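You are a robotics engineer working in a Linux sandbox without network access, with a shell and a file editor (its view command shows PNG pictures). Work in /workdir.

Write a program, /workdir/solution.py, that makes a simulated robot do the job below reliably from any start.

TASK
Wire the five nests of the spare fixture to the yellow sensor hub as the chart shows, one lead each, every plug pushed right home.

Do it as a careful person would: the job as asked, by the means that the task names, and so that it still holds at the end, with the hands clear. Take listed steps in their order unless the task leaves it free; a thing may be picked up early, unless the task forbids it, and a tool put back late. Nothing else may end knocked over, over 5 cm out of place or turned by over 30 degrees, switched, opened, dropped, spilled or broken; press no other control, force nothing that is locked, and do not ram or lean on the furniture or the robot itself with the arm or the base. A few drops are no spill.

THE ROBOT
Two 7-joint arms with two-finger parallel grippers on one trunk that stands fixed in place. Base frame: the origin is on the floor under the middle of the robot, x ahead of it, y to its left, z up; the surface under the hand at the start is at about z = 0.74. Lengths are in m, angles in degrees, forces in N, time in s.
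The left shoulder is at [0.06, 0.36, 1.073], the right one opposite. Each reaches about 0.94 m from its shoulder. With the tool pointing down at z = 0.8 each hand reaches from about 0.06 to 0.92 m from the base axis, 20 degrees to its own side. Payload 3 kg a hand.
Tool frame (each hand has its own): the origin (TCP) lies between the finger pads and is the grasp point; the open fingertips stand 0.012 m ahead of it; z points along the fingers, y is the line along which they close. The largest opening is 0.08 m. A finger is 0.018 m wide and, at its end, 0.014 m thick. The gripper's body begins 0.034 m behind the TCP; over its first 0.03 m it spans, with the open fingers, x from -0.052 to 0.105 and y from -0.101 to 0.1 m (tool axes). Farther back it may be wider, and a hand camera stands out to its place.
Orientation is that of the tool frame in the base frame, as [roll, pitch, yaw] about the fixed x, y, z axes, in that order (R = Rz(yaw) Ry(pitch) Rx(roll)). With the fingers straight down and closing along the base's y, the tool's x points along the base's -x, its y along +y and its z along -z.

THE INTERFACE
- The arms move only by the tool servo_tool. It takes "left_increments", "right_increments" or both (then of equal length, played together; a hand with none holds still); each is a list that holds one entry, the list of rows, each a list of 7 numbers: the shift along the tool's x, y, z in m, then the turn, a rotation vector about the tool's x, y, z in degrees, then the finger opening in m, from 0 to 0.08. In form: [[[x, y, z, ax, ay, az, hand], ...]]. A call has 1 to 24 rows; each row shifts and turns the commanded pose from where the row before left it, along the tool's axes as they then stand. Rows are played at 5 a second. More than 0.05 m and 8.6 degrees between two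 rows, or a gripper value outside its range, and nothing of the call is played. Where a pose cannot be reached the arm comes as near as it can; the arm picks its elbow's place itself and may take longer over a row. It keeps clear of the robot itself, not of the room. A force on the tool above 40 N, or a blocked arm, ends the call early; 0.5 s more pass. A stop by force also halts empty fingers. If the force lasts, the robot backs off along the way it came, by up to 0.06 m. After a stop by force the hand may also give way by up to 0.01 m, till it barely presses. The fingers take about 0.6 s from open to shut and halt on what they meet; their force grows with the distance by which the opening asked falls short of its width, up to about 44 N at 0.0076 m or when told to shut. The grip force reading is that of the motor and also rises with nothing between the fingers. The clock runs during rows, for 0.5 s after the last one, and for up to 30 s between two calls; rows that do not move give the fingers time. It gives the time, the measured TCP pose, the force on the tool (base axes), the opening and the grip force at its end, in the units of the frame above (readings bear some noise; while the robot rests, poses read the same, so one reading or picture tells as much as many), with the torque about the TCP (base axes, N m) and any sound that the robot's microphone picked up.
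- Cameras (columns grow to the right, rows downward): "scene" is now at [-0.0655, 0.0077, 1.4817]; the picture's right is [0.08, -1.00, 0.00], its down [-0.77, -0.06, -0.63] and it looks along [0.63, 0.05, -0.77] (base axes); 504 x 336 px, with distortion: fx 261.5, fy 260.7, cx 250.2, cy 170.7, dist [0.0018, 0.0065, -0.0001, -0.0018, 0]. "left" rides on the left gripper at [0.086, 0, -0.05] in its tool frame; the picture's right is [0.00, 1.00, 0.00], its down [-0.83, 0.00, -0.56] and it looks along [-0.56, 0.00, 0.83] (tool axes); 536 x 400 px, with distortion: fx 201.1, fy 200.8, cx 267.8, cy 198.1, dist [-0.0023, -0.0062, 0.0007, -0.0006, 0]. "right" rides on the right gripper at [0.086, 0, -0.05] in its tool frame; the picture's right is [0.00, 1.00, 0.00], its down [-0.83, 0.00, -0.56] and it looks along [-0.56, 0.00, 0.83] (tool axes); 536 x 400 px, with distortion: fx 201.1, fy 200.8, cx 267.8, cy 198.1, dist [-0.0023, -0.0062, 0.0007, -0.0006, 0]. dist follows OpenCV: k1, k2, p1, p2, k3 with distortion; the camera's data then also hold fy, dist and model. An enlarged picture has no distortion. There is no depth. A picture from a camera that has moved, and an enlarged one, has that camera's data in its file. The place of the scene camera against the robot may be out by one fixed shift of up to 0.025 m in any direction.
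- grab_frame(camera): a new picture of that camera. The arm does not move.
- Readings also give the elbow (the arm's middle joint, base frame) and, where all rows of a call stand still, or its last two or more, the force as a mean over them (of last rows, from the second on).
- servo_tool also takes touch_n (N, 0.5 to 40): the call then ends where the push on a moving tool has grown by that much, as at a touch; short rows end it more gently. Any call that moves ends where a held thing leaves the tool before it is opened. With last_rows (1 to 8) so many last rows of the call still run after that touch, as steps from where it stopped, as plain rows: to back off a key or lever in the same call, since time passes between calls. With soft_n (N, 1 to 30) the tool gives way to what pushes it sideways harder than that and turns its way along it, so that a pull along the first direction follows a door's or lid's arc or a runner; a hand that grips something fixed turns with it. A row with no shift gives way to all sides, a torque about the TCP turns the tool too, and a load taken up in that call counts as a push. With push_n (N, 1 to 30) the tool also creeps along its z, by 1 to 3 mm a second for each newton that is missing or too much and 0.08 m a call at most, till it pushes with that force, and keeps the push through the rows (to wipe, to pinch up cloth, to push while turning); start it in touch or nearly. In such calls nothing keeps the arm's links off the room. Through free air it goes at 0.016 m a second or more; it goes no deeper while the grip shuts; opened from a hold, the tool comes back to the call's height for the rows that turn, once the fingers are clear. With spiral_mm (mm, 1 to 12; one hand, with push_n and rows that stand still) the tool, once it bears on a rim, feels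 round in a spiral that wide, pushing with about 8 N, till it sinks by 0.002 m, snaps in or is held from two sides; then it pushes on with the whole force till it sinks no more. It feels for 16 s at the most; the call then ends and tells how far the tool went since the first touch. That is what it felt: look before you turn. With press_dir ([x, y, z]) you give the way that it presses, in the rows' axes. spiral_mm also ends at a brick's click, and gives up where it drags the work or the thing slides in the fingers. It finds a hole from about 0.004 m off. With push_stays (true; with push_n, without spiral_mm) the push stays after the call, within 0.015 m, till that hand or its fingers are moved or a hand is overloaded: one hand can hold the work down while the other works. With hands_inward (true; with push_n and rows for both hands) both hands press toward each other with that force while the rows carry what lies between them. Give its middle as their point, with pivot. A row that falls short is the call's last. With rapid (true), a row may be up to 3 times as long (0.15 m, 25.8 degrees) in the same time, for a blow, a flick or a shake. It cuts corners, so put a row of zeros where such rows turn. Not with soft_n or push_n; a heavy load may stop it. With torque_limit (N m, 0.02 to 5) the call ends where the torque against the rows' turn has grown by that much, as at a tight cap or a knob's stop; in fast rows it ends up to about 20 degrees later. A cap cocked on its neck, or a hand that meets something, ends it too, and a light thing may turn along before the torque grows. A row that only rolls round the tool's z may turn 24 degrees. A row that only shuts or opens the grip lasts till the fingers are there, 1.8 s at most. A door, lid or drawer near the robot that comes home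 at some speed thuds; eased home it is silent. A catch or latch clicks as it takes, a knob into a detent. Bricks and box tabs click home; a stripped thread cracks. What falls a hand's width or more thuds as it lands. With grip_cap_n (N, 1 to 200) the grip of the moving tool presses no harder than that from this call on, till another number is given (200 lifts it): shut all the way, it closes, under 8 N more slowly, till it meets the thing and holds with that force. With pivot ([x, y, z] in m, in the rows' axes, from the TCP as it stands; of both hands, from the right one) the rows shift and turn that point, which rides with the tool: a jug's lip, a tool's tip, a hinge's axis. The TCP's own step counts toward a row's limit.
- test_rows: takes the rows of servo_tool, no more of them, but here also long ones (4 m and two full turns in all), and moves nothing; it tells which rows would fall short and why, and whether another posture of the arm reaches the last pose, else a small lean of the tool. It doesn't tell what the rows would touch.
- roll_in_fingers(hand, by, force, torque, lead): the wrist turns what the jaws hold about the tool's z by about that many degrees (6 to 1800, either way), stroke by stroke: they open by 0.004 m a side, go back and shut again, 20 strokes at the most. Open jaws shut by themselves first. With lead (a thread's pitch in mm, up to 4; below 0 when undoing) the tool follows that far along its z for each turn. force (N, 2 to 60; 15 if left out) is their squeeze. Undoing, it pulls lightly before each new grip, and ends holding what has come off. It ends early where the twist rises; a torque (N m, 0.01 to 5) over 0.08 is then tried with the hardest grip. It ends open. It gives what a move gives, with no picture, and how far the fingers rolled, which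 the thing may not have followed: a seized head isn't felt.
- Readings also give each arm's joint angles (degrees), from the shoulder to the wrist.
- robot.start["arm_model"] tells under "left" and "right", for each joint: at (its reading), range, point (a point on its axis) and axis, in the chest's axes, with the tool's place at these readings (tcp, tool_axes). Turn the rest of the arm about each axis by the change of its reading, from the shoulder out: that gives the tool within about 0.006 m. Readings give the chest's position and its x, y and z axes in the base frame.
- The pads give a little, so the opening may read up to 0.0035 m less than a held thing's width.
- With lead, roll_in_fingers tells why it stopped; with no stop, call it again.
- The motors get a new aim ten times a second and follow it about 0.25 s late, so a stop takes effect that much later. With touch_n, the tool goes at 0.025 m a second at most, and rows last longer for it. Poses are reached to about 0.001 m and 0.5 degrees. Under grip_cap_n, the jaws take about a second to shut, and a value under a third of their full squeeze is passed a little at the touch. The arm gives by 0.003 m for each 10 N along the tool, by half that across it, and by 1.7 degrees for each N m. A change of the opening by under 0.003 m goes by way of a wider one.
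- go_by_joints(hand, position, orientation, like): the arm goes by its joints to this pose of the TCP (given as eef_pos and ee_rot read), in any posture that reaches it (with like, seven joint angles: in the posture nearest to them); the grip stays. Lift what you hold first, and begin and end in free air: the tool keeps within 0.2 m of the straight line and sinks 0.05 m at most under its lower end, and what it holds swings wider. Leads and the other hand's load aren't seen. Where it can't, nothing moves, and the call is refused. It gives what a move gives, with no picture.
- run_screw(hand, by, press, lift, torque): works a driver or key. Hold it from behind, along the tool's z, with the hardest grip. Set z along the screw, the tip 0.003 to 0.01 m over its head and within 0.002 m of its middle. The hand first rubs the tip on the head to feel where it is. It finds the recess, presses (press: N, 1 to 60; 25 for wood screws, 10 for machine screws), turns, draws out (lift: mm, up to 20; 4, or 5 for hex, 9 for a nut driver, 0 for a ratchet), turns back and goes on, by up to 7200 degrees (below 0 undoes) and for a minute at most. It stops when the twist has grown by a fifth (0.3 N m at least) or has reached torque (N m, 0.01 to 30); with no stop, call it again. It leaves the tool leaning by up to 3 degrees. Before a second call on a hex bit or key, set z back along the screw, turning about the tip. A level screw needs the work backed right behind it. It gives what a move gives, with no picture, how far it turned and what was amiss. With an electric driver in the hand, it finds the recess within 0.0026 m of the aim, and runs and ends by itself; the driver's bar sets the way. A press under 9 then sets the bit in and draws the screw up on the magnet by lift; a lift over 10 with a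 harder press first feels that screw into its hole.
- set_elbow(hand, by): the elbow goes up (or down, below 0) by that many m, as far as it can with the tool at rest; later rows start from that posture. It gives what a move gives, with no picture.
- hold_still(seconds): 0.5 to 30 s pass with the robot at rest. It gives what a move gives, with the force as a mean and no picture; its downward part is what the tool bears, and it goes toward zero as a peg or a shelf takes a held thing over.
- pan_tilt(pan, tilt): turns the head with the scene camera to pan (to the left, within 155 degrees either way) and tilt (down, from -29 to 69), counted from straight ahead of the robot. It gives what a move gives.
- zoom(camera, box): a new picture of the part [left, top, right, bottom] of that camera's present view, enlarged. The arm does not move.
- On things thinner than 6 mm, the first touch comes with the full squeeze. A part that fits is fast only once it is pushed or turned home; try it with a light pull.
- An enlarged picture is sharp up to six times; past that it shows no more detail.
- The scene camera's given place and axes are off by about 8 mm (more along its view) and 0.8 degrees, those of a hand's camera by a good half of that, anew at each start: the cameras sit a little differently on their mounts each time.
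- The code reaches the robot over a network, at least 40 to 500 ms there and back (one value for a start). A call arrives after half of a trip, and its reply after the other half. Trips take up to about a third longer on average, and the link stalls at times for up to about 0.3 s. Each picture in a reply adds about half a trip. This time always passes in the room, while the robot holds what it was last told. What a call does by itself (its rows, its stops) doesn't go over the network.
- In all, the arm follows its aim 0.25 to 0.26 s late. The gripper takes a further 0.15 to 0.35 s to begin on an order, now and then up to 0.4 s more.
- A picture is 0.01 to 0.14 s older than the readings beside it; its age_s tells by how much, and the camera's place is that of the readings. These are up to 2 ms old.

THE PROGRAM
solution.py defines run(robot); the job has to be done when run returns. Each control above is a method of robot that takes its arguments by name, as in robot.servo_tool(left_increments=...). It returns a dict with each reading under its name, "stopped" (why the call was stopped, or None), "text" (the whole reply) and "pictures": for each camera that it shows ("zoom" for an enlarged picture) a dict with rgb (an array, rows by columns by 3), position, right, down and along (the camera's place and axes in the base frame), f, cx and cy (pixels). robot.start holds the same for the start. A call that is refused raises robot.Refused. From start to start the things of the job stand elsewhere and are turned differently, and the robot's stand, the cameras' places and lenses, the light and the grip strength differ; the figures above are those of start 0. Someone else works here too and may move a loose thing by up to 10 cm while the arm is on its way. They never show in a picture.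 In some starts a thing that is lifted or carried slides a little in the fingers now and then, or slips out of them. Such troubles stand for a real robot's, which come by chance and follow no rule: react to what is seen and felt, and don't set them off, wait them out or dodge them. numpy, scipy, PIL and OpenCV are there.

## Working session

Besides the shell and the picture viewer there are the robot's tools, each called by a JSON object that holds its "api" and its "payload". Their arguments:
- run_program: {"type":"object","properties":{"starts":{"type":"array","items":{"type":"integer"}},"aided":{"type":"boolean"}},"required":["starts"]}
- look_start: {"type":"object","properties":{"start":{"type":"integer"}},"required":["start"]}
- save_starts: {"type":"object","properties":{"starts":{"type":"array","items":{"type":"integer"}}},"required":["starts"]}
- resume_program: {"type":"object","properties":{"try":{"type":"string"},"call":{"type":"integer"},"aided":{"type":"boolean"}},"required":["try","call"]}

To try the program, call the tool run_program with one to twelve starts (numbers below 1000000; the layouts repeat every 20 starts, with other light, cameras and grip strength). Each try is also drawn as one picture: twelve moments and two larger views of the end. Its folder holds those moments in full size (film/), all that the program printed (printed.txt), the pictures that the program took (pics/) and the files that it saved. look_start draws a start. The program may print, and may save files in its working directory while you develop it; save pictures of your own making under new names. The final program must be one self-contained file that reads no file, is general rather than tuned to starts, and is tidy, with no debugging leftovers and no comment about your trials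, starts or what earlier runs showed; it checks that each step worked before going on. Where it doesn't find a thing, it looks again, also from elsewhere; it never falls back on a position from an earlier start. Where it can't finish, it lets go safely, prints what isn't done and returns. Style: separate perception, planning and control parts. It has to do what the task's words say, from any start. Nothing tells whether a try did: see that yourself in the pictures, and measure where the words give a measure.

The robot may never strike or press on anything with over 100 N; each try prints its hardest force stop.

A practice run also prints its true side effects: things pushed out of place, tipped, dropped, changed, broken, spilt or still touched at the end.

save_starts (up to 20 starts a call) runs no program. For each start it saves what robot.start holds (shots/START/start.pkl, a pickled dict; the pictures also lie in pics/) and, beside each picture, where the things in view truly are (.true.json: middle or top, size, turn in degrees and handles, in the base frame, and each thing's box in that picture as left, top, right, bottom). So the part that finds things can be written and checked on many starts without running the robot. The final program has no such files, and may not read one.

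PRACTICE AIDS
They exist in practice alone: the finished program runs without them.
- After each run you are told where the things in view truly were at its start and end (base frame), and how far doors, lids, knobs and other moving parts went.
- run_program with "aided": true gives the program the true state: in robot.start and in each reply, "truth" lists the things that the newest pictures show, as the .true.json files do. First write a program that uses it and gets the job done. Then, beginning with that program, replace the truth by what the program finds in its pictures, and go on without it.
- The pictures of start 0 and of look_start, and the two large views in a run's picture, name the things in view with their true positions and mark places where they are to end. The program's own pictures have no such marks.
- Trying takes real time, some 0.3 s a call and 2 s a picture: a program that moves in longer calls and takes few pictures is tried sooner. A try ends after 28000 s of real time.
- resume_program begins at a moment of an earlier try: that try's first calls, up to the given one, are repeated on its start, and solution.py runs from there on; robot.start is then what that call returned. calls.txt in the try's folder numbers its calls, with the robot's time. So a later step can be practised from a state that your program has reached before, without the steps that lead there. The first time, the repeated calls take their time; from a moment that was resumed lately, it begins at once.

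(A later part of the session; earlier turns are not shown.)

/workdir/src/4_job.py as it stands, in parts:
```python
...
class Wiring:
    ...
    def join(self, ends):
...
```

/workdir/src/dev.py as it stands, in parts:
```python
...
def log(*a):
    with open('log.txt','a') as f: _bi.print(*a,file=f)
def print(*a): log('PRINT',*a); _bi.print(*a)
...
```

{"api": "run_program", "payload": {"starts": [60,65,66,67,69,70,74,76,71,77,62,72], "aided": true}}

```text
start 60: the program ran to its end; ended at 1364 s after 661 calls; force stops 0; side effects: none; picture: runs/023_start60/film.png
truly, at the start (base frame, m): sensor lead middle [0.559, 0.531, 0.743]; sensor plug middle [0.706, 0.467, 0.747], turned -119.0 degrees; sensor plug middle [0.636, 0.464, 0.747], turned -119.0 degrees; sensor lead middle [0.446, 0.417, 0.743]; sensor plug middle [0.604, 0.398, 0.747], turned -102.0 degrees; sensor plug middle [0.538, 0.376, 0.747], turned -102.0 degrees; sensor lead middle [0.497, 0.335, 0.743]; sensor plug middle [0.656, 0.313, 0.747], turned -103.0 degrees; sensor plug middle [0.589, 0.292, 0.747], turned -103.0 degrees; sensor lead middle [0.613, -0.274, 0.743]; sensor plug middle [0.727, -0.17, 0.747], turned -52.0 degrees; sensor plug middle [0.702, -0.235, 0.747], turned -52.0 degrees; sensor lead middle [0.488, -0.316, 0.743]; sensor plug middle [0.626, -0.396, 0.747], turned -126.0 degrees; sensor plug middle [0.556, -0.391, 0.747], turned -126.0 degrees; wiring chart middle [0.862, 0.099, 0.873], turned -71.0 degrees
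truly, at the end (base frame, m): sensor lead middle [0.511, 0.02, 0.869]; sensor plug middle [0.433, 0.074, 0.79], turned -55.0 degrees; sensor plug middle [0.518, -0.083, 0.79], turned 148.0 degrees; sensor lead middle [0.507, -0.083, 0.829]; sensor plug middle [0.518, 0.01, 0.79], turned 169.0 degrees; sensor plug middle [0.433, -0.088, 0.79], turned -35.0 degrees; sensor lead middle [0.426, 0.103, 0.834]; sensor plug middle [0.432, -0.034, 0.79], turned -32.0 degrees; sensor plug middle [0.518, 0.196, 0.79], turned -168.0 degrees; sensor lead middle [0.467, -0.075, 0.899]; sensor plug middle [0.518, -0.175, 0.79], turned 33.0 degrees; sensor plug middle [0.433, 0.02, 0.79], turned -147.0 degrees; sensor lead middle [0.424, 0.08, 0.812]; sensor plug middle [0.518, 0.103, 0.79], turned 9.0 degrees
nest 2 to hub A: from close by, the plug is gone or has no room round it
nest 5 to hub C: from close by, the plug is gone or has no room round it
All five leads are wired.

start 65: the program ran to its end; ended at 1383 s after 678 calls; force stops 0; side effects: none; picture: runs/023_start65/film.png
truly, at the start (base frame, m): sensor lead middle [0.498, 0.277, 0.744]; sensor plug middle [0.64, 0.349, 0.747], turned -67.0 degrees; sensor plug middle [0.599, 0.292, 0.747], turned -70.0 degrees; sensor lead middle [0.684, 0.234, 0.743]; sensor plug middle [0.843, 0.252, 0.747], turned -89.0 degrees; sensor plug middle [0.784, 0.215, 0.747], turned -89.0 degrees; sensor lead middle [0.505, 0.188, 0.743]; sensor plug middle [0.66, 0.149, 0.747], turned -109.0 degrees; sensor plug middle [0.592, 0.136, 0.747], turned -110.0 degrees; sensor lead middle [0.557, -0.468, 0.743]; sensor plug middle [0.7, -0.397, 0.747], turned -69.0 degrees; sensor plug middle [0.657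, -0.452, 0.747], turned -69.0 degrees; sensor lead middle [0.629, -0.525, 0.743]; sensor plug middle [0.769, -0.449, 0.747], turned -67.0 degrees; sensor plug middle [0.728, -0.505, 0.747], turned -67.0 degrees
truly, at the end (base frame, m): sensor lead middle [0.588, -0.202, 0.871]; sensor plug middle [0.533, -0.13, 0.79], turned -35.0 degrees; sensor plug middle [0.618, -0.326, 0.79], turned 146.0 degrees; sensor lead middle [0.619, -0.127, 0.849]; sensor plug middle [0.533, -0.076, 0.79], turned -55.0 degrees; sensor plug middle [0.619, -0.233, 0.79], turned 145.0 degrees; sensor lead middle [0.526, -0.048, 0.829]; sensor plug middle [0.532, -0.184, 0.79], turned -36.0 degrees; sensor plug middle [0.618, 0.046, 0.79], turned -166.0 degrees; sensor lead middle [0.57, -0.212, 0.913]; sensor plug middle [0.618, -0.14, 0.79], turned -145.0 degrees; sensor plug middle [0.533, -0.238, 0.79], turned -168.0 degrees; sensor lead middle [0.529, -0.08, 0.82]; sensor plug middle [0.618, -0.047, 0.79], turned 12.0 degrees; sensor plug middle [0.533, -0.021, 0.79], turned -145.0 degrees
nest 5 to hub C: a move ended early: stopped in row 11 (left hand): the held thing left the tool; the commanded pose is now the measured one
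All five leads are wired.

start 66: the program ran to its end; ended at 1433 s after 643 calls; force stops 0; side effects: none; picture: runs/023_start66/film.png
truly, at the start (base frame, m): sensor lead middle [0.509, 0.463, 0.743]; sensor plug middle [0.668, 0.476, 0.747], turned -91.0 degrees; sensor plug middle [0.608, 0.441, 0.747], turned -91.0 degrees; sensor lead middle [0.402, 0.38, 0.743]; sensor plug middle [0.559, 0.407, 0.747], turned -86.0 degrees; sensor plug middle [0.502, 0.366, 0.747], turned -86.0 degrees; sensor lead middle [0.507, 0.28, 0.743]; sensor plug middle [0.643, 0.341, 0.747], turned -57.0 degrees; sensor plug middle [0.614, 0.291, 0.747], turned -58.0 degrees; sensor lead middle [0.465, -0.273, 0.743]; sensor plug middle [0.62, -0.237, 0.747], turned -82.0 degrees; sensor plug middle [0.566, -0.28, 0.747], turned -82.0 degrees; sensor lead middle [0.535, -0.401, 0.743]; sensor plug middle [0.683, -0.341, 0.747], turned -73.0 degrees; sensor plug middle [0.636, -0.393, 0.747], turned -73.0 degrees; wiring chart middle [0.845, -0.077, 0.873], turned -107.0 degrees
truly, at the end (base frame, m): sensor lead middle [0.426, 0.104, 0.847]; sensor plug middle [0.432, -0.034, 0.79], turned -45.0 degrees; sensor plug middle [0.518, 0.196, 0.79], turned -168.0 degrees; sensor lead middle [0.489, 0.172, 0.833]; sensor plug middle [0.432, 0.128, 0.79], turned -55.0 degrees; sensor plug middle [0.518, 0.103, 0.79], turned 145.0 degrees; sensor lead middle [0.511, -0.084, 0.823]; sensor plug middle [0.518, 0.01, 0.79], turned 170.0 degrees; sensor plug middle [0.433, -0.088, 0.79], turned -47.0 degrees; sensor lead middle [0.517, -0.063, 0.878]; sensor plug middle [0.433, 0.02, 0.79], turned -147.0 degrees; sensor plug middle [0.518, -0.176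, 0.79], turned 14.0 degrees; sensor lead middle [0.522, 0.016, 0.875]; sensor plug middle [0.433, 0.074, 0.79], turned -145.0 degrees; sensor plug middle [0.518, -0.083, 0.79], turned 10.0 degrees
All five leads are wired.

start 67: the program ran to its end; ended at 1243 s after 631 calls; force stops 0; side effects: none; picture: runs/023_start67/film.png
truly, at the start (base frame, m): sensor lead middle [0.549, 0.463, 0.743]; sensor plug middle [0.705, 0.495, 0.747], turned -84.0 degrees; sensor plug middle [0.65, 0.453, 0.747], turned -84.0 degrees; sensor lead middle [0.61, 0.344, 0.743]; sensor plug middle [0.748, 0.424, 0.747], turned -65.0 degrees; sensor plug middle [0.709, 0.367, 0.747], turned -65.0 degrees; sensor lead middle [0.686, 0.306, 0.746]; sensor plug middle [0.836, 0.348, 0.747], turned -74.0 degrees; sensor plug middle [0.788, 0.297, 0.747], turned -74.0 degrees; sensor lead middle [0.59, -0.179, 0.749]; sensor plug middle [0.726, -0.255, 0.747], turned -120.0 degrees; sensor plug middle [0.655, -0.257, 0.747], turned -120.0 degrees; sensor lead middle [0.638, -0.36, 0.743]; sensor plug middle [0.798, -0.365, 0.747], turned -97.0 degrees; sensor plug middle [0.734, -0.393, 0.747], turned -97.0 degrees
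truly, at the end (base frame, m): sensor lead middle [0.585, -0.102, 0.855]; sensor plug middle [0.668, -0.176, 0.79], turned 147.0 degrees; sensor plug middle [0.584, 0.02, 0.79], turned -54.0 degrees; sensor lead middle [0.663, 0.06, 0.863]; sensor plug middle [0.668, 0.196, 0.79], turned 170.0 degrees; sensor plug middle [0.583, -0.034, 0.79], turned -32.0 degrees; sensor lead middle [0.652, 0.028, 0.857]; sensor plug middle [0.583, 0.074, 0.79], turned -14.0 degrees; sensor plug middle [0.668, -0.083, 0.79], turned 146.0 degrees; sensor lead middle [0.635, 0.118, 0.805]; sensor plug middle [0.668, 0.104, 0.79], turned -169.0 degrees; sensor plug middle [0.584, 0.128, 0.79], turned -142.0 degrees; sensor lead middle [0.683, -0.053, 0.817]; sensor plug middle [0.584, -0.088, 0.79], turned -169.0 degrees; sensor plug middle [0.668, 0.01, 0.79], turned -143.0 degrees
All five leads are wired.

start 69: the program ran to its end; ended at 2291 s after 1136 calls; force stops 0; side effects: none; picture: runs/023_start69/film.png
truly, at the start (base frame, m): sensor lead middle [0.458, 0.334, 0.743]; sensor plug middle [0.617, 0.345, 0.747], turned -92.0 degrees; sensor plug middle [0.556, 0.311, 0.747], turned -92.0 degrees; sensor lead middle [0.54, 0.325, 0.747]; sensor plug middle [0.675, 0.248, 0.747], turned -119.0 degrees; sensor plug middle [0.605, 0.246, 0.747], turned -119.0 degrees; sensor lead middle [0.49, 0.192, 0.743]; sensor plug middle [0.65, 0.187, 0.747], turned -97.0 degrees; sensor plug middle [0.586, 0.159, 0.747], turned -97.0 degrees; sensor lead middle [0.442, -0.322, 0.743]; sensor plug middle [0.585, -0.393, 0.747], turned -122.0 degrees; sensor plug middle [0.515, -0.392, 0.747], turned -122.0 degrees; sensor lead middle [0.443, -0.562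, 0.743]; sensor plug middle [0.586, -0.49, 0.747], turned -69.0 degrees; sensor plug middle [0.543, -0.545, 0.747], turned -69.0 degrees
truly, at the end (base frame, m): sensor lead middle [0.566, -0.19, 0.83]; sensor plug middle [0.568, -0.326, 0.79], turned -144.0 degrees; sensor plug middle [0.482, -0.13, 0.791], turned 33.0 degrees; sensor lead middle [0.475, -0.052, 0.801]; sensor plug middle [0.483, -0.184, 0.79], turned -52.0 degrees; sensor plug middle [0.568, 0.046, 0.79], turned -148.0 degrees; sensor lead middle [0.5, -0.084, 0.811]; sensor plug middle [0.568, -0.047, 0.79], turned 139.0 degrees; sensor plug middle [0.483, -0.022, 0.79], turned -48.0 degrees; sensor lead middle [0.552, -0.205, 0.825]; sensor plug middle [0.483, -0.238, 0.79], turned -54.0 degrees; sensor plug middle [0.569, -0.14, 0.79], turned -10.0 degrees; sensor lead middle [0.489, -0.15, 0.816]; sensor plug middle [0.568, -0.233, 0.79], turned 13.0 degrees; sensor plug middle [0.484, -0.076, 0.79], turned -145.0 degrees
nest 3 to hub E: a move ended early: stopped in row 9 (right hand): the held thing left the tool; the commanded pose is now the measured one
nest 3 to hub E: the caught plug does not lie well in the fingers
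nest 5 to hub C: the plug does not go home
nest 5 to hub C: a move ended early: stopped in row 13 (left hand): the held thing left the tool; the commanded pose is now the measured one
nest 3 to hub E: the hand touched something above the table
nest 3 to hub E: the hand touched something above the table
nest 3 to hub E: the hand touched something above the table
nest 3 to hub E: the hand touched something above the table
All five leads are wired.

start 70: the program ran to its end; ended at 1909 s after 842 calls; force stops 1, the hardest at 40 N; side effects: none; picture: runs/023_start70/film.png
truly, at the start (base frame, m): sensor lead middle [0.562, 0.443, 0.743]; sensor plug middle [0.721, 0.447, 0.747], turned -94.0 degrees; sensor plug middle [0.659, 0.415, 0.747], turned -94.0 degrees; sensor lead middle [0.44, 0.362, 0.743]; sensor plug middle [0.599, 0.344, 0.747], turned -102.0 degrees; sensor plug middle [0.533, 0.321, 0.747], turned -102.0 degrees; sensor lead middle [0.522, 0.291, 0.743]; sensor plug middle [0.682, 0.277, 0.747], turned -102.0 degrees; sensor plug middle [0.616, 0.255, 0.747], turned -102.0 degrees; sensor lead middle [0.522, -0.287, 0.743]; sensor plug middle [0.682, -0.294, 0.747], turned -103.0 degrees; sensor plug middle [0.616, -0.316, 0.747], turned -103.0 degrees; sensor lead middle [0.496, -0.383, 0.743]; sensor plug middle [0.656, -0.389, 0.747], turned -97.0 degrees; sensor plug middle [0.591, -0.417, 0.747], turned -97.0 degrees; wiring chart middle [0.849, -0.052, 0.873], turned -95.0 degrees
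truly, at the end (base frame, m): sensor lead middle [0.562, 0.445, 0.743]; sensor plug middle [0.721, 0.447, 0.747], turned -94.0 degrees; sensor plug middle [0.659, 0.415, 0.747], turned -94.0 degrees; sensor lead middle [0.644, 0.345, 0.745]; sensor plug middle [0.465, 0.403, 0.748], turned 98.0 degrees; sensor plug middle [0.785, 0.447, 0.748], turned -43.0 degrees; sensor lead middle [0.51, 0.083, 0.887]; sensor plug middle [0.434, 0.078, 0.79], turned -169.0 degrees; sensor plug middle [0.518, 0.053, 0.79], turned 14.0 degrees; sensor lead middle [0.484, -0.144, 0.877]; sensor plug middle [0.518, -0.04, 0.79], turned 31.0 degrees; sensor plug middle [0.433, -0.138, 0.79], turned -123.0 degrees; sensor lead middle [0.631, -0.497, 0.744]; sensor plug middle [0.437, -0.468, 0.748], turned 36.0 degrees; sensor plug middle [0.716, -0.382, 0.748], turned 53.0 degrees
nest 2 to hub A: the caught plug does not lie well in the fingers
nest 2 to hub A: the caught plug does not lie well in the fingers
nest 2 to hub A: the caught plug does not lie well in the fingers
nest 4 to hub B: a move ended early: out of reach
nest 4 to hub B: a move ended early: out of reach
nest 4 to hub B: a move ended early: out of reach
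nest 4 to hub B: a move ended early: out of reach
nest 4 to hub B: a move ended early: out of reach
nest 4 to hub B: a move ended early: out of reach
nest 4 to hub B: a move ended early: out of reach
nest 4 to hub B: a move ended early: out of reach
nest 4 to hub B: a move ended early: out of reach
nest 4 to hub B: a move ended early: out of reach
nest 4 to hub B: a move ended early: out of reach
nest 4 to hub B: a move ended early: out of reach
nest 4 to hub B: a move ended early: out of reach
nest 4 to hub B: a move ended early: out of reach
nest 4 to hub B: a move ended early: out of reach
nest 4 to hub B: a move ended early: out of reach
nest 4 to hub B: a move ended early: out of reach
Giving up, as too many steps have failed. Not done: nest 4 to hub B, nest 1 to hub D, nest 5 to hub C.

start 74: the program ran to its end; ended at 1370 s after 659 calls; force stops 0; side effects: none; picture: runs/023_start74/film.png
truly, at the start (base frame, m): sensor lead middle [0.562, 0.363, 0.743]; sensor plug middle [0.722, 0.358, 0.747], turned -97.0 degrees; sensor plug middle [0.658, 0.33, 0.747], turned -97.0 degrees; sensor lead middle [0.464, 0.301, 0.743]; sensor plug middle [0.623, 0.286, 0.747], turned -101.0 degrees; sensor plug middle [0.557, 0.262, 0.747], turned -101.0 degrees; sensor lead middle [0.548, 0.232, 0.743]; sensor plug middle [0.706, 0.255, 0.747], turned -90.0 degrees; sensor plug middle [0.647, 0.219, 0.747], turned -90.0 degrees; sensor lead middle [0.515, -0.335, 0.743]; sensor plug middle [0.675, -0.346, 0.747], turned -100.0 degrees; sensor plug middle [0.609, -0.372, 0.747], turned -100.0 degrees; sensor lead middle [0.51, -0.419, 0.743]; sensor plug middle [0.669, -0.436, 0.747], turned -101.0 degrees; sensor plug middle [0.603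, -0.459, 0.747], turned -101.0 degrees; wiring chart middle [0.903, -0.197, 0.873], turned -73.0 degrees
truly, at the end (base frame, m): sensor lead middle [0.56, -0.041, 0.868]; sensor plug middle [0.568, 0.096, 0.79], turned 165.0 degrees; sensor plug middle [0.483, -0.134, 0.79], turned -34.0 degrees; sensor lead middle [0.493, -0.039, 0.818]; sensor plug middle [0.568, 0.003, 0.79], turned 149.0 degrees; sensor plug middle [0.483, 0.028, 0.79], turned -39.0 degrees; sensor lead middle [0.561, -0.183, 0.833]; sensor plug middle [0.568, -0.089, 0.79], turned 170.0 degrees; sensor plug middle [0.483, -0.188, 0.79], turned -35.0 degrees; sensor lead middle [0.571, -0.161, 0.868]; sensor plug middle [0.483, -0.081, 0.79], turned -166.0 degrees; sensor plug middle [0.568, -0.276, 0.79], turned 33.0 degrees; sensor lead middle [0.481, -0.118, 0.816]; sensor plug middle [0.568, -0.183, 0.79], turned -9.0 degrees; sensor plug middle [0.483, -0.025, 0.79], turned -127.0 degrees
All five leads are wired.

start 76: the program ran to its end; ended at 1814 s after 870 calls; force stops 0; side effects: none; picture: runs/023_start76/film.png
truly, at the start (base frame, m): sensor lead middle [0.402, 0.323, 0.743]; sensor plug middle [0.559, 0.351, 0.747], turned -85.0 degrees; sensor plug middle [0.502, 0.31, 0.747], turned -85.0 degrees; sensor lead middle [0.459, 0.21, 0.743]; sensor plug middle [0.615, 0.243, 0.747], turned -83.0 degrees; sensor plug middle [0.56, 0.2, 0.747], turned -83.0 degrees; sensor lead middle [0.49, 0.152, 0.743]; sensor plug middle [0.65, 0.158, 0.747], turned -93.0 degrees; sensor plug middle [0.588, 0.125, 0.747], turned -93.0 degrees; sensor lead middle [0.428, -0.388, 0.748]; sensor plug middle [0.568, -0.386, 0.747], turned -115.0 degrees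; sensor plug middle [0.498, -0.391, 0.747], turned -119.0 degrees; sensor lead middle [0.5, -0.452, 0.745]; sensor plug middle [0.659, -0.469, 0.747], turned -101.0 degrees; sensor plug middle [0.593, -0.492, 0.747], turned -102.0 degrees; wiring chart middle [0.84, -0.084, 0.873], turned -85.0 degrees
truly, at the end (base frame, m): sensor lead middle [0.512, -0.091, 0.867]; sensor plug middle [0.518, 0.046, 0.79], turned 170.0 degrees; sensor plug middle [0.433, -0.184, 0.79], turned -34.0 degrees; sensor lead middle [0.512, -0.236, 0.832]; sensor plug middle [0.518, -0.14, 0.79], turned 169.0 degrees; sensor plug middle [0.433, -0.238, 0.79], turned -37.0 degrees; sensor lead middle [0.5, -0.127, 0.855]; sensor plug middle [0.433, -0.077, 0.79], turned -68.0 degrees; sensor plug middle [0.518, -0.233, 0.79], turned 168.0 degrees; sensor lead middle [0.432, -0.234, 0.853]; sensor plug middle [0.517, -0.326, 0.79], turned -168.0 degrees; sensor plug middle [0.434, -0.13, 0.79], turned -111.0 degrees; sensor lead middle [0.422, -0.076, 0.806]; sensor plug middle [0.518, -0.047, 0.79], turned 11.0 degrees; sensor plug middle [0.433, -0.022, 0.79], turned -124.0 degrees
nest 5 to hub C: from close by, the plug is gone or has no room round it
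nest 5 to hub C: from close by, the plug is gone or has no room round it
nest 5 to hub C: the caught plug does not lie well in the fingers
nest 5 to hub C: the caught plug does not lie well in the fingers
nest 5 to hub C: the plug has shifted in the fingers
nest 5 to hub C: the caught plug does not lie well in the fingers
All five leads are wired.

start 71: the program ran to its end; ended at 2239 s after 946 calls; force stops 0; side effects: none; picture: runs/023_start71/film.png
truly, at the start (base frame, m): sensor lead middle [0.589, 0.373, 0.743]; sensor plug middle [0.745, 0.339, 0.747], turned -108.0 degrees; sensor plug middle [0.677, 0.323, 0.747], turned -108.0 degrees; sensor lead middle [0.493, 0.306, 0.743]; sensor plug middle [0.636, 0.235, 0.747], turned -122.0 degrees; sensor plug middle [0.566, 0.236, 0.747], turned -122.0 degrees; sensor lead middle [0.705, 0.239, 0.743]; sensor plug middle [0.852, 0.177, 0.747], turned -118.0 degrees; sensor plug middle [0.782, 0.174, 0.747], turned -118.0 degrees; sensor lead middle [0.645, -0.42, 0.743]; sensor plug middle [0.804, -0.416, 0.747], turned -94.0 degrees; sensor plug middle [0.742, -0.448, 0.747], turned -94.0 degrees; sensor lead middle [0.49, -0.596, 0.743]; sensor plug middle [0.617, -0.5, 0.747], turned -58.0 degrees; sensor plug middle [0.585, -0.562, 0.747], turned -58.0 degrees
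truly, at the end (base frame, m): sensor lead middle [0.576, 0.37, 0.743]; sensor plug middle [0.713, 0.294, 0.748], turned -126.0 degrees; sensor plug middle [0.662, 0.316, 0.748], turned -115.0 degrees; sensor lead middle [0.552, -0.088, 0.828]; sensor plug middle [0.618, -0.047, 0.79], turned 126.0 degrees; sensor plug middle [0.533, -0.022, 0.79], turned -44.0 degrees; sensor lead middle [0.609, 0.296, 0.753]; sensor plug middle [0.487, 0.306, 0.751], turned -87.0 degrees; sensor plug middle [0.761, 0.327, 0.751], turned -56.0 degrees; sensor lead middle [0.602, -0.222, 0.843]; sensor plug middle [0.617, -0.14, 0.79], turned -147.0 degrees; sensor plug middle [0.533, -0.238, 0.79], turned -168.0 degrees; sensor lead middle [0.552, -0.15, 0.91]; sensor plug middle [0.618, -0.233, 0.79], turned 13.0 degrees; sensor plug middle [0.533, -0.076, 0.79], turned -135.0 degrees
nest 1 to hub D: a move ended early: out of reach
nest 1 to hub D: a move ended early: out of reach
nest 1 to hub D: a move ended early: out of reach
nest 1 to hub D: a move ended early: out of reach
nest 1 to hub D: a move ended early: out of reach
nest 1 to hub D: a move ended early: out of reach
nest 1 to hub D: a move ended early: out of reach
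nest 1 to hub D: a move ended early: out of reach
nest 1 to hub D: a move ended early: out of reach
nest 1 to hub D: a move ended early: out of reach
nest 1 to hub D: a move ended early: out of reach
nest 1 to hub D: a move ended early: out of reach
nest 1 to hub D: a move ended early: out of reach
nest 1 to hub D: a move ended early: out of reach
nest 1 to hub D: a move ended early: out of reach
nest 1 to hub D: a move ended early: out of reach
nest 1 to hub D: a move ended early: out of reach
nest 1 to hub D: a move ended early: out of reach
nest 1 to hub D: a move ended early: out of reach
nest 1 to hub D: a move ended early: out of reach
Giving up, as too many steps have failed. Not done: nest 1 to hub D, nest 5 to hub C.

start 77: the program ran to its end; ended at 2133 s after 1051 calls; force stops 0; side effects: none; picture: runs/023_start77/film.png
truly, at the start (base frame, m): sensor lead middle [0.669, 0.425, 0.743]; sensor plug middle [0.823, 0.38, 0.747], turned -112.0 degrees; sensor plug middle [0.753, 0.369, 0.747], turned -112.0 degrees; sensor lead middle [0.61, 0.318, 0.743]; sensor plug middle [0.769, 0.305, 0.747], turned -100.0 degrees; sensor plug middle [0.704, 0.28, 0.747], turned -100.0 degrees; sensor lead middle [0.517, 0.089, 0.743]; sensor plug middle [0.637, 0.195, 0.747], turned -54.0 degrees; sensor plug middle [0.61, 0.13, 0.747], turned -54.0 degrees; sensor lead middle [0.585, -0.373, 0.745]; sensor plug middle [0.745, -0.331, 0.747], turned -79.0 degrees; sensor plug middle [0.679, -0.389, 0.748], turned -82.0 degrees; sensor lead middle [0.643, -0.416, 0.743]; sensor plug middle [0.798, -0.391, 0.747], turned -86.0 degrees; sensor plug middle [0.745, -0.428, 0.747], turned -87.0 degrees
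truly, at the end (base frame, m): sensor lead middle [0.669, 0.425, 0.743]; sensor plug middle [0.823, 0.38, 0.747], turned -112.0 degrees; sensor plug middle [0.753, 0.369, 0.747], turned -112.0 degrees; sensor lead middle [0.644, -0.011, 0.906]; sensor plug middle [0.668, 0.003, 0.79], turned -53.0 degrees; sensor plug middle [0.583, 0.029, 0.79], turned 27.0 degrees; sensor lead middle [0.676, -0.157, 0.832]; sensor plug middle [0.583, -0.188, 0.79], turned -32.0 degrees; sensor plug middle [0.669, -0.091, 0.79], turned 14.0 degrees; sensor lead middle [0.668, -0.461, 0.753]; sensor plug middle [0.793, -0.586, 0.748], turned -139.0 degrees; sensor plug middle [0.555, -0.515, 0.748], turned -93.0 degrees; sensor lead middle [0.607, -0.096, 0.909]; sensor plug middle [0.668, -0.182, 0.79], turned 14.0 degrees; sensor plug middle [0.583, -0.026, 0.79], turned -146.0 degrees
nest 1 to hub D: a move ended early: out of reach
nest 1 to hub D: a move ended early: out of reach
nest 1 to hub D: a move ended early: out of reach
nest 1 to hub D: a move ended early: out of reach
nest 1 to hub D: a move ended early: out of reach
nest 1 to hub D: a move ended early: out of reach
nest 1 to hub D: a move ended early: out of reach
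nest 1 to hub D: a move ended early: out of reach
nest 1 to hub D: a move ended early: out of reach
nest 1 to hub D: a move ended early: out of reach
nest 1 to hub D: a move ended early: out of reach
nest 1 to hub D: a move ended early: out of reach
nest 1 to hub D: a move ended early: out of reach
nest 1 to hub D: a move ended early: out of reach
nest 1 to hub D: a move ended early: out of reach
nest 1 to hub D: a move ended early: out of reach
nest 1 to hub D: a move ended early: out of reach
nest 1 to hub D: a move ended early: out of reach
nest 1 to hub D: a move ended early: out of reach
nest 1 to hub D: a move ended early: out of reach
Giving up, as too many steps have failed. Not done: nest 1 to hub D, nest 5 to hub C.

start 62: the program ran to its end; ended at 2460 s after 1202 calls; force stops 0; side effects: none; picture: runs/023_start62/film.png
truly, at the start (base frame, m): sensor lead middle [0.71, 0.384, 0.743]; sensor plug middle [0.866, 0.415, 0.747], turned -81.0 degrees; sensor plug middle [0.812, 0.37, 0.747], turned -81.0 degrees; sensor lead middle [0.503, 0.33, 0.743]; sensor plug middle [0.662, 0.347, 0.747], turned -89.0 degrees; sensor plug middle [0.602, 0.31, 0.747], turned -89.0 degrees; sensor lead middle [0.664, 0.337, 0.748]; sensor plug middle [0.811, 0.293, 0.747], turned -104.0 degrees; sensor plug middle [0.744, 0.272, 0.747], turned -104.0 degrees; sensor lead middle [0.701, -0.253, 0.743]; sensor plug middle [0.842, -0.184, 0.747], turned -74.0 degrees; sensor plug middle [0.794, -0.234, 0.747], turned -74.0 degrees; sensor lead middle [0.604, -0.237, 0.747]; sensor plug middle [0.753, -0.289, 0.747], turned -113.0 degrees; sensor plug middle [0.684, -0.299, 0.747], turned -113.0 degrees
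truly, at the end (base frame, m): sensor lead middle [0.614, 0.383, 0.747]; sensor plug middle [0.737, 0.401, 0.748], turned 9.0 degrees; sensor plug middle [0.502, 0.455, 0.747], turned -90.0 degrees; sensor lead middle [0.62, 0.084, 0.818]; sensor plug middle [0.533, 0.128, 0.79], turned -11.0 degrees; sensor plug middle [0.618, 0.103, 0.79], turned -35.0 degrees; sensor lead middle [0.547, -0.032, 0.826]; sensor plug middle [0.618, -0.083, 0.79], turned 170.0 degrees; sensor plug middle [0.533, 0.074, 0.79], turned -79.0 degrees; sensor lead middle [0.553, 0.114, 0.884]; sensor plug middle [0.534, -0.034, 0.79], turned 154.0 degrees; sensor plug middle [0.618, 0.196, 0.79], turned 14.0 degrees; sensor lead middle [0.564, 0.022, 0.854]; sensor plug middle [0.534, -0.088, 0.79], turned -101.0 degrees; sensor plug middle [0.618, 0.01, 0.79], turned 32.0 degrees
nest 1 to hub D: the caught plug does not lie well in the fingers
nest 1 to hub D: the caught plug does not lie well in the fingers
nest 1 to hub D: the caught plug does not lie well in the fingers
nest 5 to hub C: a move ended early: out of reach
nest 5 to hub C: a move ended early: out of reach
nest 5 to hub C: a move ended early: out of reach
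nest 5 to hub C: a move ended early: out of reach
nest 5 to hub C: a move ended early: out of reach
nest 5 to hub C: a move ended early: out of reach
nest 5 to hub C: the caught plug does not lie well in the fingers
nest 5 to hub C: no plug hangs at the station
nest 5 to hub C: no plug hangs at the station
nest 5 to hub C: a move ended early: out of reach
nest 5 to hub C: a move ended early: out of reach
nest 5 to hub C: a move ended early: out of reach
nest 5 to hub C: no plug hangs at the station
nest 5 to hub C: no plug hangs at the station
nest 5 to hub C: no plug hangs at the station
nest 5 to hub C: no plug hangs at the station
nest 5 to hub C: no plug hangs at the station
Giving up, as too many steps have failed. Not done: nest 5 to hub C.

start 72: the program ran to its end; ended at 1398 s after 655 calls; force stops 0; side effects: none; picture: runs/023_start72/film.png
truly, at the start (base frame, m): sensor lead middle [0.554, 0.378, 0.743]; sensor plug middle [0.709, 0.417, 0.747], turned -81.0 degrees; sensor plug middle [0.655, 0.372, 0.747], turned -81.0 degrees; sensor lead middle [0.707, 0.287, 0.743]; sensor plug middle [0.867, 0.299, 0.747], turned -91.0 degrees; sensor plug middle [0.806, 0.264, 0.747], turned -91.0 degrees; sensor lead middle [0.448, 0.269, 0.743]; sensor plug middle [0.604, 0.236, 0.747], turned -107.0 degrees; sensor plug middle [0.536, 0.219, 0.747], turned -107.0 degrees; sensor lead middle [0.526, -0.349, 0.743]; sensor plug middle [0.679, -0.3, 0.747], turned -78.0 degrees; sensor plug middle [0.628, -0.348, 0.747], turned -78.0 degrees; sensor lead middle [0.642, -0.285, 0.758]; sensor plug middle [0.78, -0.361, 0.747], turned -125.0 degrees; sensor plug middle [0.711, -0.356, 0.747], turned -125.0 degrees
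truly, at the end (base frame, m): sensor lead middle [0.612, 0.009, 0.867]; sensor plug middle [0.618, 0.146, 0.79], turned 167.0 degrees; sensor plug middle [0.533, -0.084, 0.79], turned -35.0 degrees; sensor lead middle [0.534, -0.15, 0.858]; sensor plug middle [0.618, -0.226, 0.79], turned 140.0 degrees; sensor plug middle [0.534, -0.03, 0.79], turned -48.0 degrees; sensor lead middle [0.518, -0.049, 0.806]; sensor plug middle [0.533, -0.138, 0.79], turned -51.0 degrees; sensor plug middle [0.618, -0.04, 0.79], turned -166.0 degrees; sensor lead middle [0.623, -0.031, 0.869]; sensor plug middle [0.533, 0.024, 0.79], turned -144.0 degrees; sensor plug middle [0.618, -0.132, 0.79], turned 11.0 degrees; sensor lead middle [0.516, 0.031, 0.809]; sensor plug middle [0.618, 0.053, 0.79], turned -11.0 degrees; sensor plug middle [0.533, 0.079, 0.79], turned -102.0 degrees
All five leads are wired.
```

```bash
cd /workdir; for s in 70 71 77 62; do echo "== $s"; n=$(grep -n -m1 "PRINT.*out of reach" runs/023_start$s/log.txt | cut -d: -f1); sed -n "$((n-12)),$((n+5))p" runs/023_start$s/log.txt | sed "s/'//g; s/hand out of reach, approached as far as the arm can//" | cut -c1-200; done
```

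```text
== 70
#437 t951.6 pick/lift/glide {touch_n: 5} R22 [599,-388,1280] F[0,-1,-1] g13.9 J[-62,-28,46,114,30,63,-196]
#439 t954.0 hold_up/park/glide  L2 [450,500,1100] F[0,0,0] g79.7 J[54,-54,-57,135,-44,84,-72]
#440 t958.6 hold_up/glide  R19 [508,-271,1440] F[0,0,-1] g13.9 J[66,-57,-39,128,-8,33,-205]
#441 t962.2 catch/glide  L14 [476,172,1064] F[0,0,0] g79.7 J[87,-37,-62,138,-20,57,-45]
#442 t965.7 catch/glide  L14 [499,-157,1027] F[1,-1,0] g79.7 J[163,-42,-108,108,-21,38,-22]
 HANG 0444 [502.9, -287.8, 979.0] err[-0.0, -3.8, -1.0] ax[0.03, 0.04] exp[501.0, -279.9, 974.4] 
#445 t969.4 catch/glide  L5 [506,-183,1016] F[1,0,0] g79.7 J[163,-70,-93,99,-58,54,-3]
   TEXT left : row 3 (row 3: joint 1 at its end (1 is at the shoulder); short by 0.015 m and 0.0 degrees)
#447 t971.5 catch/glide  L3 [505,-183,1017] F[-1,0,0] g79.7 J[163,-75,-91,99,-62,57,-2]
   TEXT left : row 1 (row 1: joint 1 at its end (1 is at the shoulder); short by 0.006 m and 0.0 degrees)
#449 t973.8 catch/glide  L3 [505,-183,1016] F[-1,0,0] g79.7 J[163,-75,-91,99,-62,57,-2]
   TEXT left : row 1 (row 1: joint 1 at its end (1 is at the shoulder); short by 0.007 m and 0.0 degrees)
PRINT nest 4 to hub B: a move ended early: out of reach
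#452 t977.4 catch/glide  L2 [500,-158,1026] F[0,0,0] g79.7 J[159,-74,-89,103,-62,57,-1]
 HANG 0454 [502.9, -288.5, 978.6] err[-0.1, -4.5, -1.4] ax[0.03, 0.05] exp[501.0, -279.9, 974.4] 
#455 t981.1 catch/glide  L5 [505,-184,1017] F[0,0,0] g79.7 J[164,-74,-91,98,-62,57,-2]
   TEXT left : row 3 (row 3: joint 1 at its end (1 is at the shoulder); short by 0.015 m and 0.0 degrees)
#457 t983.2 catch/glide  L3 [505,-184,1017] F[0,0,1] g79.7 J[163,-74,-91,99,-62,57,-2]
== 71
#414 t982.0 catch/glide  R13 [597,84,1026] F[-1,0,0] g79.9 J[161,-42,-115,99,-11,46,-38]
 HANG 0416 [601.7, 208.6, 975.6] err[-1.2, 1.6, -1.4] ax[0.03, -0.03] exp[597.9, 206.8, 974.4] 
#417 t986.5 catch/glide  R4 [610,134,1001] F[0,0,0] g79.9 J[163,-71,-98,86,-50,58,-19]
 HANG 0419 [601.5, 205.7, 976.5] err[-1.5, -1.3, -0.5] ax[0.02, -0.01] 
 HANG 0421 [601.4, 205.4, 976.5] err[-1.5, -1.6, -0.5] ax[0.02, -0.0] 
 HANG 0423 [601.4, 205.4, 976.5] err[-1.5, -1.6, -0.5] ax[0.02, -0.0] 
#424 t994.4 catch/glide  R9 [613,136,1000] F[0,0,0] g79.9 J[163,-81,-89,85,-62,65,-15]
   TEXT right : row 3 (row 3: joint 1 at its end (1 is at the shoulder); short by 0.01 m and 0.0 degrees)
#426 t997.0 catch/glide  R9 [614,136,1000] F[1,0,1] g79.9 J[163,-81,-90,85,-62,64,-14]
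   TEXT right : row 2 (row 2: joint 1 at its end (1 is at the shoulder); short by 0.005 m and 0.0 degrees)
#428 t999.6 catch/glide  R9 [614,136,1000] F[0,1,0] g79.9 J[163,-81,-90,85,-62,64,-14]
   TEXT right : row 2 (row 2: joint 1 at its end (1 is at the shoulder); short by 0.003 m and 0.0 degrees)
PRINT nest 1 to hub D: a move ended early: out of reach
#431 t1003.8 catch/glide  R3 [596,85,1025] F[0,0,0] g79.9 J[153,-79,-87,95,-61,65,-13]
 HANG 0433 [602.2, 208.4, 975.5] err[-0.8, 1.4, -1.5] ax[0.02, -0.05] exp[597.9, 206.8, 974.4] 
#434 t1008.2 catch/glide  R4 [611,134,1004] F[0,-1,-1] g79.9 J[163,-79,-90,86,-61,64,-15]
 HANG 0436 [601.5, 206.0, 976.5] err[-1.5, -1.0, -0.5] ax[0.02, -0.01] 
 HANG 0438 [601.5, 205.8, 976.5] err[-1.5, -1.2, -0.5] ax[0.02, -0.0] 
== 77
#415 t885.6 catch/glide  L13 [557,-92,1026] F[1,0,0] g79.4 J[155,-36,-109,115,-50,27,-7]
 HANG 0417 [596.2, -213.4, 976.1] err[3.2, -7.4, -0.9] ax[0.01, 0.03] exp[597.9, -206.8, 974.4] 
#418 t889.2 catch/glide  L5 [564,-147,1003] F[0,0,-1] g79.4 J[163,-51,-109,105,-68,36,3]
 HANG 0420 [594.2, -205.6, 977.7] err[1.2, 0.5, 0.7] ax[0.02, 0.03] 
 HANG 0422 [594.1, -205.3, 977.8] err[1.2, 0.7, 0.8] ax[0.02, 0.02] 
 HANG 0424 [594.1, -205.4, 977.8] err[1.2, 0.7, 0.8] ax[0.02, 0.02] 
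#425 t895.3 catch/glide  L8 [566,-172,998] F[-1,-1,0] g79.4 J[163,-78,-90,99,-94,60,7]
   TEXT left : row 4 (row 4: joint 1 at its end (1 is at the shoulder); short by 0.007 m and 0.0 degrees)
#427 t897.4 catch/glide  L5 [568,-171,998] F[0,0,0] g79.4 J[163,-76,-91,99,-92,58,7]
   TEXT left : row 2 (row 2: joint 1 at its end (1 is at the shoulder); short by 0.011 m and 0.0 degrees)
#429 t899.6 catch/glide  L5 [568,-171,997] F[0,0,0] g79.4 J[163,-78,-90,99,-93,59,7]
   TEXT left : row 2 (row 2: joint 1 at its end (1 is at the shoulder); short by 0.01 m and 0.0 degrees)
PRINT nest 1 to hub D: a move ended early: out of reach
#432 t903.2 catch/glide  L4 [558,-92,1026] F[0,0,0] g79.4 J[149,-77,-85,112,-90,60,6]
 HANG 0434 [596.6, -214.9, 976.1] err[3.7, -8.9, -0.9] ax[0.03, 0.01] exp[597.9, -206.8, 974.4] 
#435 t906.8 catch/glide  L5 [562,-148,1002] F[0,0,-1] g79.4 J[159,-76,-90,103,-92,58,7]
 HANG 0437 [594.0, -205.5, 977.6] err[1.0, 0.5, 0.6] ax[0.02, 0.03] 
 HANG 0439 [594.0, -205.3, 977.7] err[1.0, 0.7, 0.7] ax[0.02, 0.02] 
== 62
#758 t1528.5 catch/glide  R13 [558,91,1026] F[0,1,0] g79.5 J[163,-26,-120,117,-30,20,-19]
 HANG 0760 [611.0, 209.7, 1051.3] err[1.9, 8.7, 1.3] ax[-0.07, 0.01] exp[597.9, 206.8, 974.4] 
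#761 t1532.3 catch/glide  R6 [577,143,1077] F[0,0,0] g79.5 J[163,-40,-109,102,-50,37,-7]
 HANG 0763 [607.8, 200.5, 1050.1] err[-1.3, -0.6, 0.1] ax[-0.09, -0.06] 
 HANG 0765 [607.7, 200.3, 1050.1] err[-1.4, -0.8, 0.1] ax[-0.09, -0.06] 
 HANG 0767 [607.8, 200.3, 1050.2] err[-1.3, -0.8, 0.2] ax[-0.09, -0.06] 
#768 t1538.4 catch/glide  R8 [582,163,1072] F[0,0,0] g79.5 J[163,-65,-91,95,-78,58,1]
   TEXT right : row 4 (row 4: joint 1 at its end (1 is at the shoulder); short by 0.01 m and 1.0 degrees)
#770 t1540.5 catch/glide  R6 [581,164,1072] F[-1,0,0] g79.5 J[163,-65,-91,95,-78,58,1]
   TEXT right : row 2 (row 2: joint 1 at its end (1 is at the shoulder); short by 0.007 m and 1.0 degrees)
#772 t1542.7 catch/glide  R6 [582,162,1073] F[0,0,0] g79.5 J[163,-65,-92,95,-78,58,2]
   TEXT right : row 2 (row 2: joint 1 at its end (1 is at the shoulder); short by 0.007 m and 1.0 degrees)
PRINT nest 5 to hub C: a move ended early: out of reach
#775 t1546.4 catch/glide  R4 [558,93,1024] F[0,-1,0] g79.5 J[149,-66,-91,112,-82,51,5]
 HANG 0777 [609.1, 203.6, 1050.4] err[0.0, 2.6, 0.4] ax[-0.08, -0.05] exp[597.9, 206.8, 974.4] 
#778 t1550.0 catch/glide  R5 [576,135,1078] F[0,0,0] g79.5 J[157,-64,-89,101,-77,56,1]
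 HANG 0780 [607.6, 200.5, 1050.1] err[-1.5, -0.6, 0.1] ax[-0.09, -0.07] 
 HANG 0782 [607.4, 200.2, 1050.1] err[-1.7, -0.8, 0.2] ax[-0.09, -0.06] 
```

```bash
cd /workdir && python3 - <<'E'
import glob,re
for run in ('020','023'):
  for f in sorted(glob.glob(f'runs/{run}_*/log.txt')):
    out=[]; prev=''
    for l in open(f):
        if 'catch/grip' in l and ' g1' in l:
            m=re.search(r' ([LR])\d+ .*J\[(.*?)\]',l); j=m.group(2).split(','); out.append(f"{m.group(1)}{j[0]}/{j[1]}")
    print(f[5:16],' '.join(out))
E
grep -E "park" runs/023_start71/log.txt | head -50 | grep -vE "rise" | sed "s/'//g" | cut -c1-190
```

```text
020_start21 L45/35 R54/-25 L35/50 R48/-17 R47/-16 R69/35 L53/-19 R48/37 L-117/24 R48/33 L-118/23
020_start22 L46/34 R69/-16 R71/-16 R48/33 L73/-12 R41/36 L72/-13 R18/41 L63/-13 L67/42 R78/-22
020_start23 R40/39 L63/-9 R38/34 L85/-25 L46/40 R61/-11 R61/45 L63/-12 L64/46 R81/-23
020_start24 R46/37 L-116/24 R40/33 L-111/30 L34/39 R44/-23 R62/40 L49/-20 L65/31 R70/-42
020_start28 L43/34 R52/-23 R40/34 L52/-22 L34/38 R49/-20 R63/46 L44/-22 R72/37 L60/-26 L49/29 R79/-64 R79/-65
020_start31 L40/33 R70/-15 L47/33 L45/32 L47/32 R109/-16 L31/36
020_start32 R43/41 L61/-10 L65/46 R58/-13 L56/43 R67/-11 R66/47 L67/-13 L91/-22 R39/34 L87/-30
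020_start33 R45/44 L55/-9 L62/46 R-120/15 R-85/-61 L88/-32 L70/41 R69/-16 R49/33 L76/-14
020_start35 L48/32 R-135/35 L33/39 R45/-38 R75/32 L47/-23 R51/35 L40/-31 R40/33 L42/-31
020_start37 L39/35 R72/-16 L49/32 L27/34 L28/34 L25/34 L25/35 L24/35 L23/35 L21/35 L21/36 L21/36 L24/44 L20/37
020_start38 R35/32 L39/-16 R39/32 L84/-27 L59/40 R44/-24 L69/34 R59/-27 R40/33 L55/-22
020_start39 L43/34 R70/-16 R50/32 L109/-12 R38/33 L107/-12 R21/41 L61/-10 L61/50 R58/-9
023_start60 R51/36 L38/-30 L64/39 R35/-35 R66/33 L64/-48 R47/37 L56/-39 L78/46 R53/-40
023_start62 R39/38 L111/-11 L50/35 R72/-19 R52/36 L71/-14 L54/37 R77/-24 R62/43 L87/-26
023_start65 L33/41 R-76/15 L49/43 R-116/15 R37/33 L73/-13 R17/46 L65/-12 R37/33 L85/-23 L101/-34
023_start66 R62/44 L31/-27 R93/43 L39/-29 L38/37 R53/-39 R80/46 L36/-33 L62/37 R-130/37
023_start67 L42/40 R91/-9 L58/41 R97/-18 R71/38 L109/-11 R56/40 L62/-10 R83/45 L82/-21
023_start69 L48/38 R69/-16 R87/-19 R88/-19 R40/34 L55/-23 L44/38 R59/-29 R65/44 L48/-21 R40/34 L64/-31 L60/2 R51/32 R27/37 L78/-13
023_start70 L50/33 R38/-32 R40/34 L65/39 R-127/36
023_start71 L35/39 R108/-11 R37/34 L67/-14 L50/40 R83/-29
023_start72 R42/41 L61/-12 L64/45 R63/-11 L31/39 R83/-19 R71/47 L62/-10 R38/35 L74/-17
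023_start74 R44/36 L52/-21 R40/34 L67/-34 L46/38 R45/-24 R63/39 L48/-21 L63/40 R47/-22
023_start76 R45/37 L43/-31 L70/40 R34/-33 R65/33 L63/-48 R41/37 L42/-31 L63/27 L61/27 L60/27 R-120/52 L61/35 L61/35
023_start77 R42/40 L107/-10 R33/41 L105/-32 L62/44 R60/-15
#2 t6.4 g/survey/park/glide  L22 [450,499,1099] F[0,0,0] g79.7 J[0,-26,-17,139,-8,65,-102] R22 [450,-500,1101] F[1,-1,0] g79.8 J[7,-27,-24,139,-12,66,-99]
#18 t40.2 g/survey/measure_sockets/park/glide  L18 [523,215,1066] F[0,0,1] g79.7 J[6,-5,5,125,16,69,-15]
#19 t44.7 g/survey/measure_sockets/park/glide  L18 [450,500,1102] F[0,0,0] g79.7 J[0,-25,-17,139,-8,66,-102]
#33 t74.9 g/survey/measure_sockets/park/glide  R18 [524,-348,1064] F[0,1,-1] g79.8 J[6,-7,-9,126,11,72,-27]
#34 t79.4 g/survey/measure_sockets/park/glide  R18 [450,-499,1099] F[0,-1,0] g79.8 J[7,-27,-24,139,-11,66,-99]
#38 t83.4 pick/park/glide  L2 [450,500,1100] F[1,-1,0] g79.7 J[0,-25,-17,139,-8,65,-102] R2 [451,-500,1101] F[0,0,0] g79.8 J[7,-26,-24,139,-11,66,-99]
#59 t144.7 hold_up/park/glide  L2 [450,500,1100] F[-1,0,1] g79.7 J[0,-25,-17,139,-8,65,-102]
#128 t292.8 plug_in/withdraw/park/glide  L14 [510,181,1065] F[0,0,0] g80.2 J[31,-10,-9,131,-1,59,-22]
#129 t296.5 plug_in/withdraw/park/glide  L14 [452,500,1090] F[0,0,0] g80.2 J[22,-30,-37,139,-20,66,-92]
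#153 t353.8 plug_in/withdraw/park/glide  R22 [454,-500,1093] F[0,0,-1] g79.6 J[-116,66,119,134,-52,92,-65]
#154 t359.8 plug_in/withdraw/park go_by_joints{hand: right} R0 [450,-500,1100] F[0,0,0] g79.6 J[-7,-25,-11,139,-5,65,-105]
#157 t363.8 pick/park/glide  L2 [450,500,1100] F[1,-1,0] g80.2 J[22,-31,-37,139,-20,68,-92] R2 [451,-499,1100] F[0,0,-1] g79.6 J[-7,-25,-11,139,-5,65,-105]
#179 t427.3 hold_up/park/glide  R2 [451,-499,1101] F[0,0,0] g79.6 J[-7,-25,-11,139,-5,65,-105]
#245 t566.9 plug_in/withdraw/park/glide  R22 [448,-499,1091] F[0,0,-1] g79.8 J[-30,-25,9,141,4,63,-114]
#269 t624.7 plug_in/withdraw/park/glide  L22 [453,499,1091] F[0,0,0] g79.5 J[18,-29,-34,139,-17,66,-95]
#271 t627.4 pick/park/glide  L2 [449,500,1099] F[0,0,-1] g79.5 J[18,-30,-33,139,-17,67,-94] R2 [449,-500,1100] F[0,0,0] g79.8 J[-30,-25,9,139,4,65,-113]
#293 t693.0 hold_up/park/glide  L2 [450,500,1101] F[1,0,0] g79.5 J[18,-30,-33,139,-17,67,-94]
#362 t847.1 plug_in/withdraw/park/glide  R22 [449,-500,1092] F[0,0,1] g79.9 J[47,-47,-55,137,-38,77,-77]
#386 t900.5 plug_in/withdraw/park/glide  L13 [468,213,1068] F[0,1,0] g79.7 J[32,-19,-11,139,-4,60,-21]
#387 t903.9 plug_in/withdraw/park/glide  L13 [453,499,1092] F[0,0,1] g79.7 J[27,-32,-41,139,-22,68,-90]
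#389 t906.7 pick/park/glide  L2 [449,501,1100] F[0,0,0] g79.7 J[26,-33,-41,138,-22,69,-90] R2 [450,-500,1101] F[-1,0,-1] g79.9 J[47,-47,-54,136,-38,78,-77]
#411 t971.4 hold_up/park/glide  R2 [450,-499,1101] F[0,0,0] g79.9 J[47,-47,-54,137,-37,78,-77]
#468 t1053.6 lay_down/park/glide  R14 [531,-181,1066] F[0,1,1] g79.9 J[111,-71,-73,124,-54,81,-25]
#469 t1057.2 lay_down/park/glide  R14 [450,-498,1102] F[0,0,0] g79.9 J[72,-80,-58,132,-60,105,-58]
#483 t1111.0 lay_down/put_down/park/glide  L23 [449,498,1100] F[0,0,0] g79.8 J[53,-54,-57,136,-43,83,-72]
#485 t1113.7 pick/park/glide  L2 [450,501,1100] F[0,0,0] g79.8 J[53,-54,-57,136,-44,83,-72] R2 [449,-499,1099] F[1,0,0] g79.9 J[71,-80,-58,133,-60,105,-58]
#506 t1175.1 hold_up/park/glide  R2 [450,-500,1100] F[0,1,0] g79.9 J[71,-80,-58,133,-60,104,-58]
#540 t1230.0 lay_down/park/glide  R14 [525,-179,1065] F[0,0,0] g79.9 J[111,-71,-72,125,-54,80,-24]
#541 t1233.7 lay_down/park/glide  R14 [449,-499,1099] F[0,0,-1] g79.9 J[71,-81,-58,133,-61,106,-58]
#554 t1285.4 lay_down/put_down/park/glide  L22 [452,501,1100] F[0,0,0] g79.4 J[63,-67,-59,134,-52,93,-65]
#556 t1288.0 pick/park/glide  L2 [450,500,1101] F[0,-1,1] g79.4 J[63,-67,-59,134,-52,93,-65] R2 [449,-499,1100] F[0,-1,0] g79.9 J[71,-81,-58,133,-61,105,-58]
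#577 t1348.6 hold_up/park/glide  R2 [450,-500,1099] F[0,0,0] g79.9 J[71,-80,-58,133,-60,105,-58]
#612 t1409.1 lay_down/park/glide  R14 [535,-184,1062] F[0,0,-1] g79.9 J[110,-69,-74,125,-53,78,-26]
#613 t1412.8 lay_down/park/glide  R14 [450,-501,1096] F[0,0,0] g79.9 J[70,-79,-59,133,-60,103,-59]
#626 t1464.3 lay_down/put_down/park/glide  L22 [451,501,1100] F[0,0,-1] g80.0 J[70,-79,-58,132,-60,104,-59]
#628 t1467.0 pick/park/glide  L2 [450,500,1099] F[-1,0,0] g80.0 J[70,-79,-58,133,-60,104,-59] R2 [450,-499,1100] F[0,0,1] g79.9 J[70,-78,-58,133,-59,103,-59]
#650 t1531.4 hold_up/park/glide  R2 [450,-499,1100] F[0,1,1] g79.9 J[70,-79,-58,133,-60,103,-59]
#707 t1621.8 lay_down/park/glide  R14 [528,-187,1065] F[0,-1,0] g79.9 J[111,-71,-72,125,-54,81,-25]
#708 t1625.5 lay_down/park/glide  R14 [447,-499,1101] F[0,0,0] g79.9 J[71,-81,-58,133,-60,106,-57]
```

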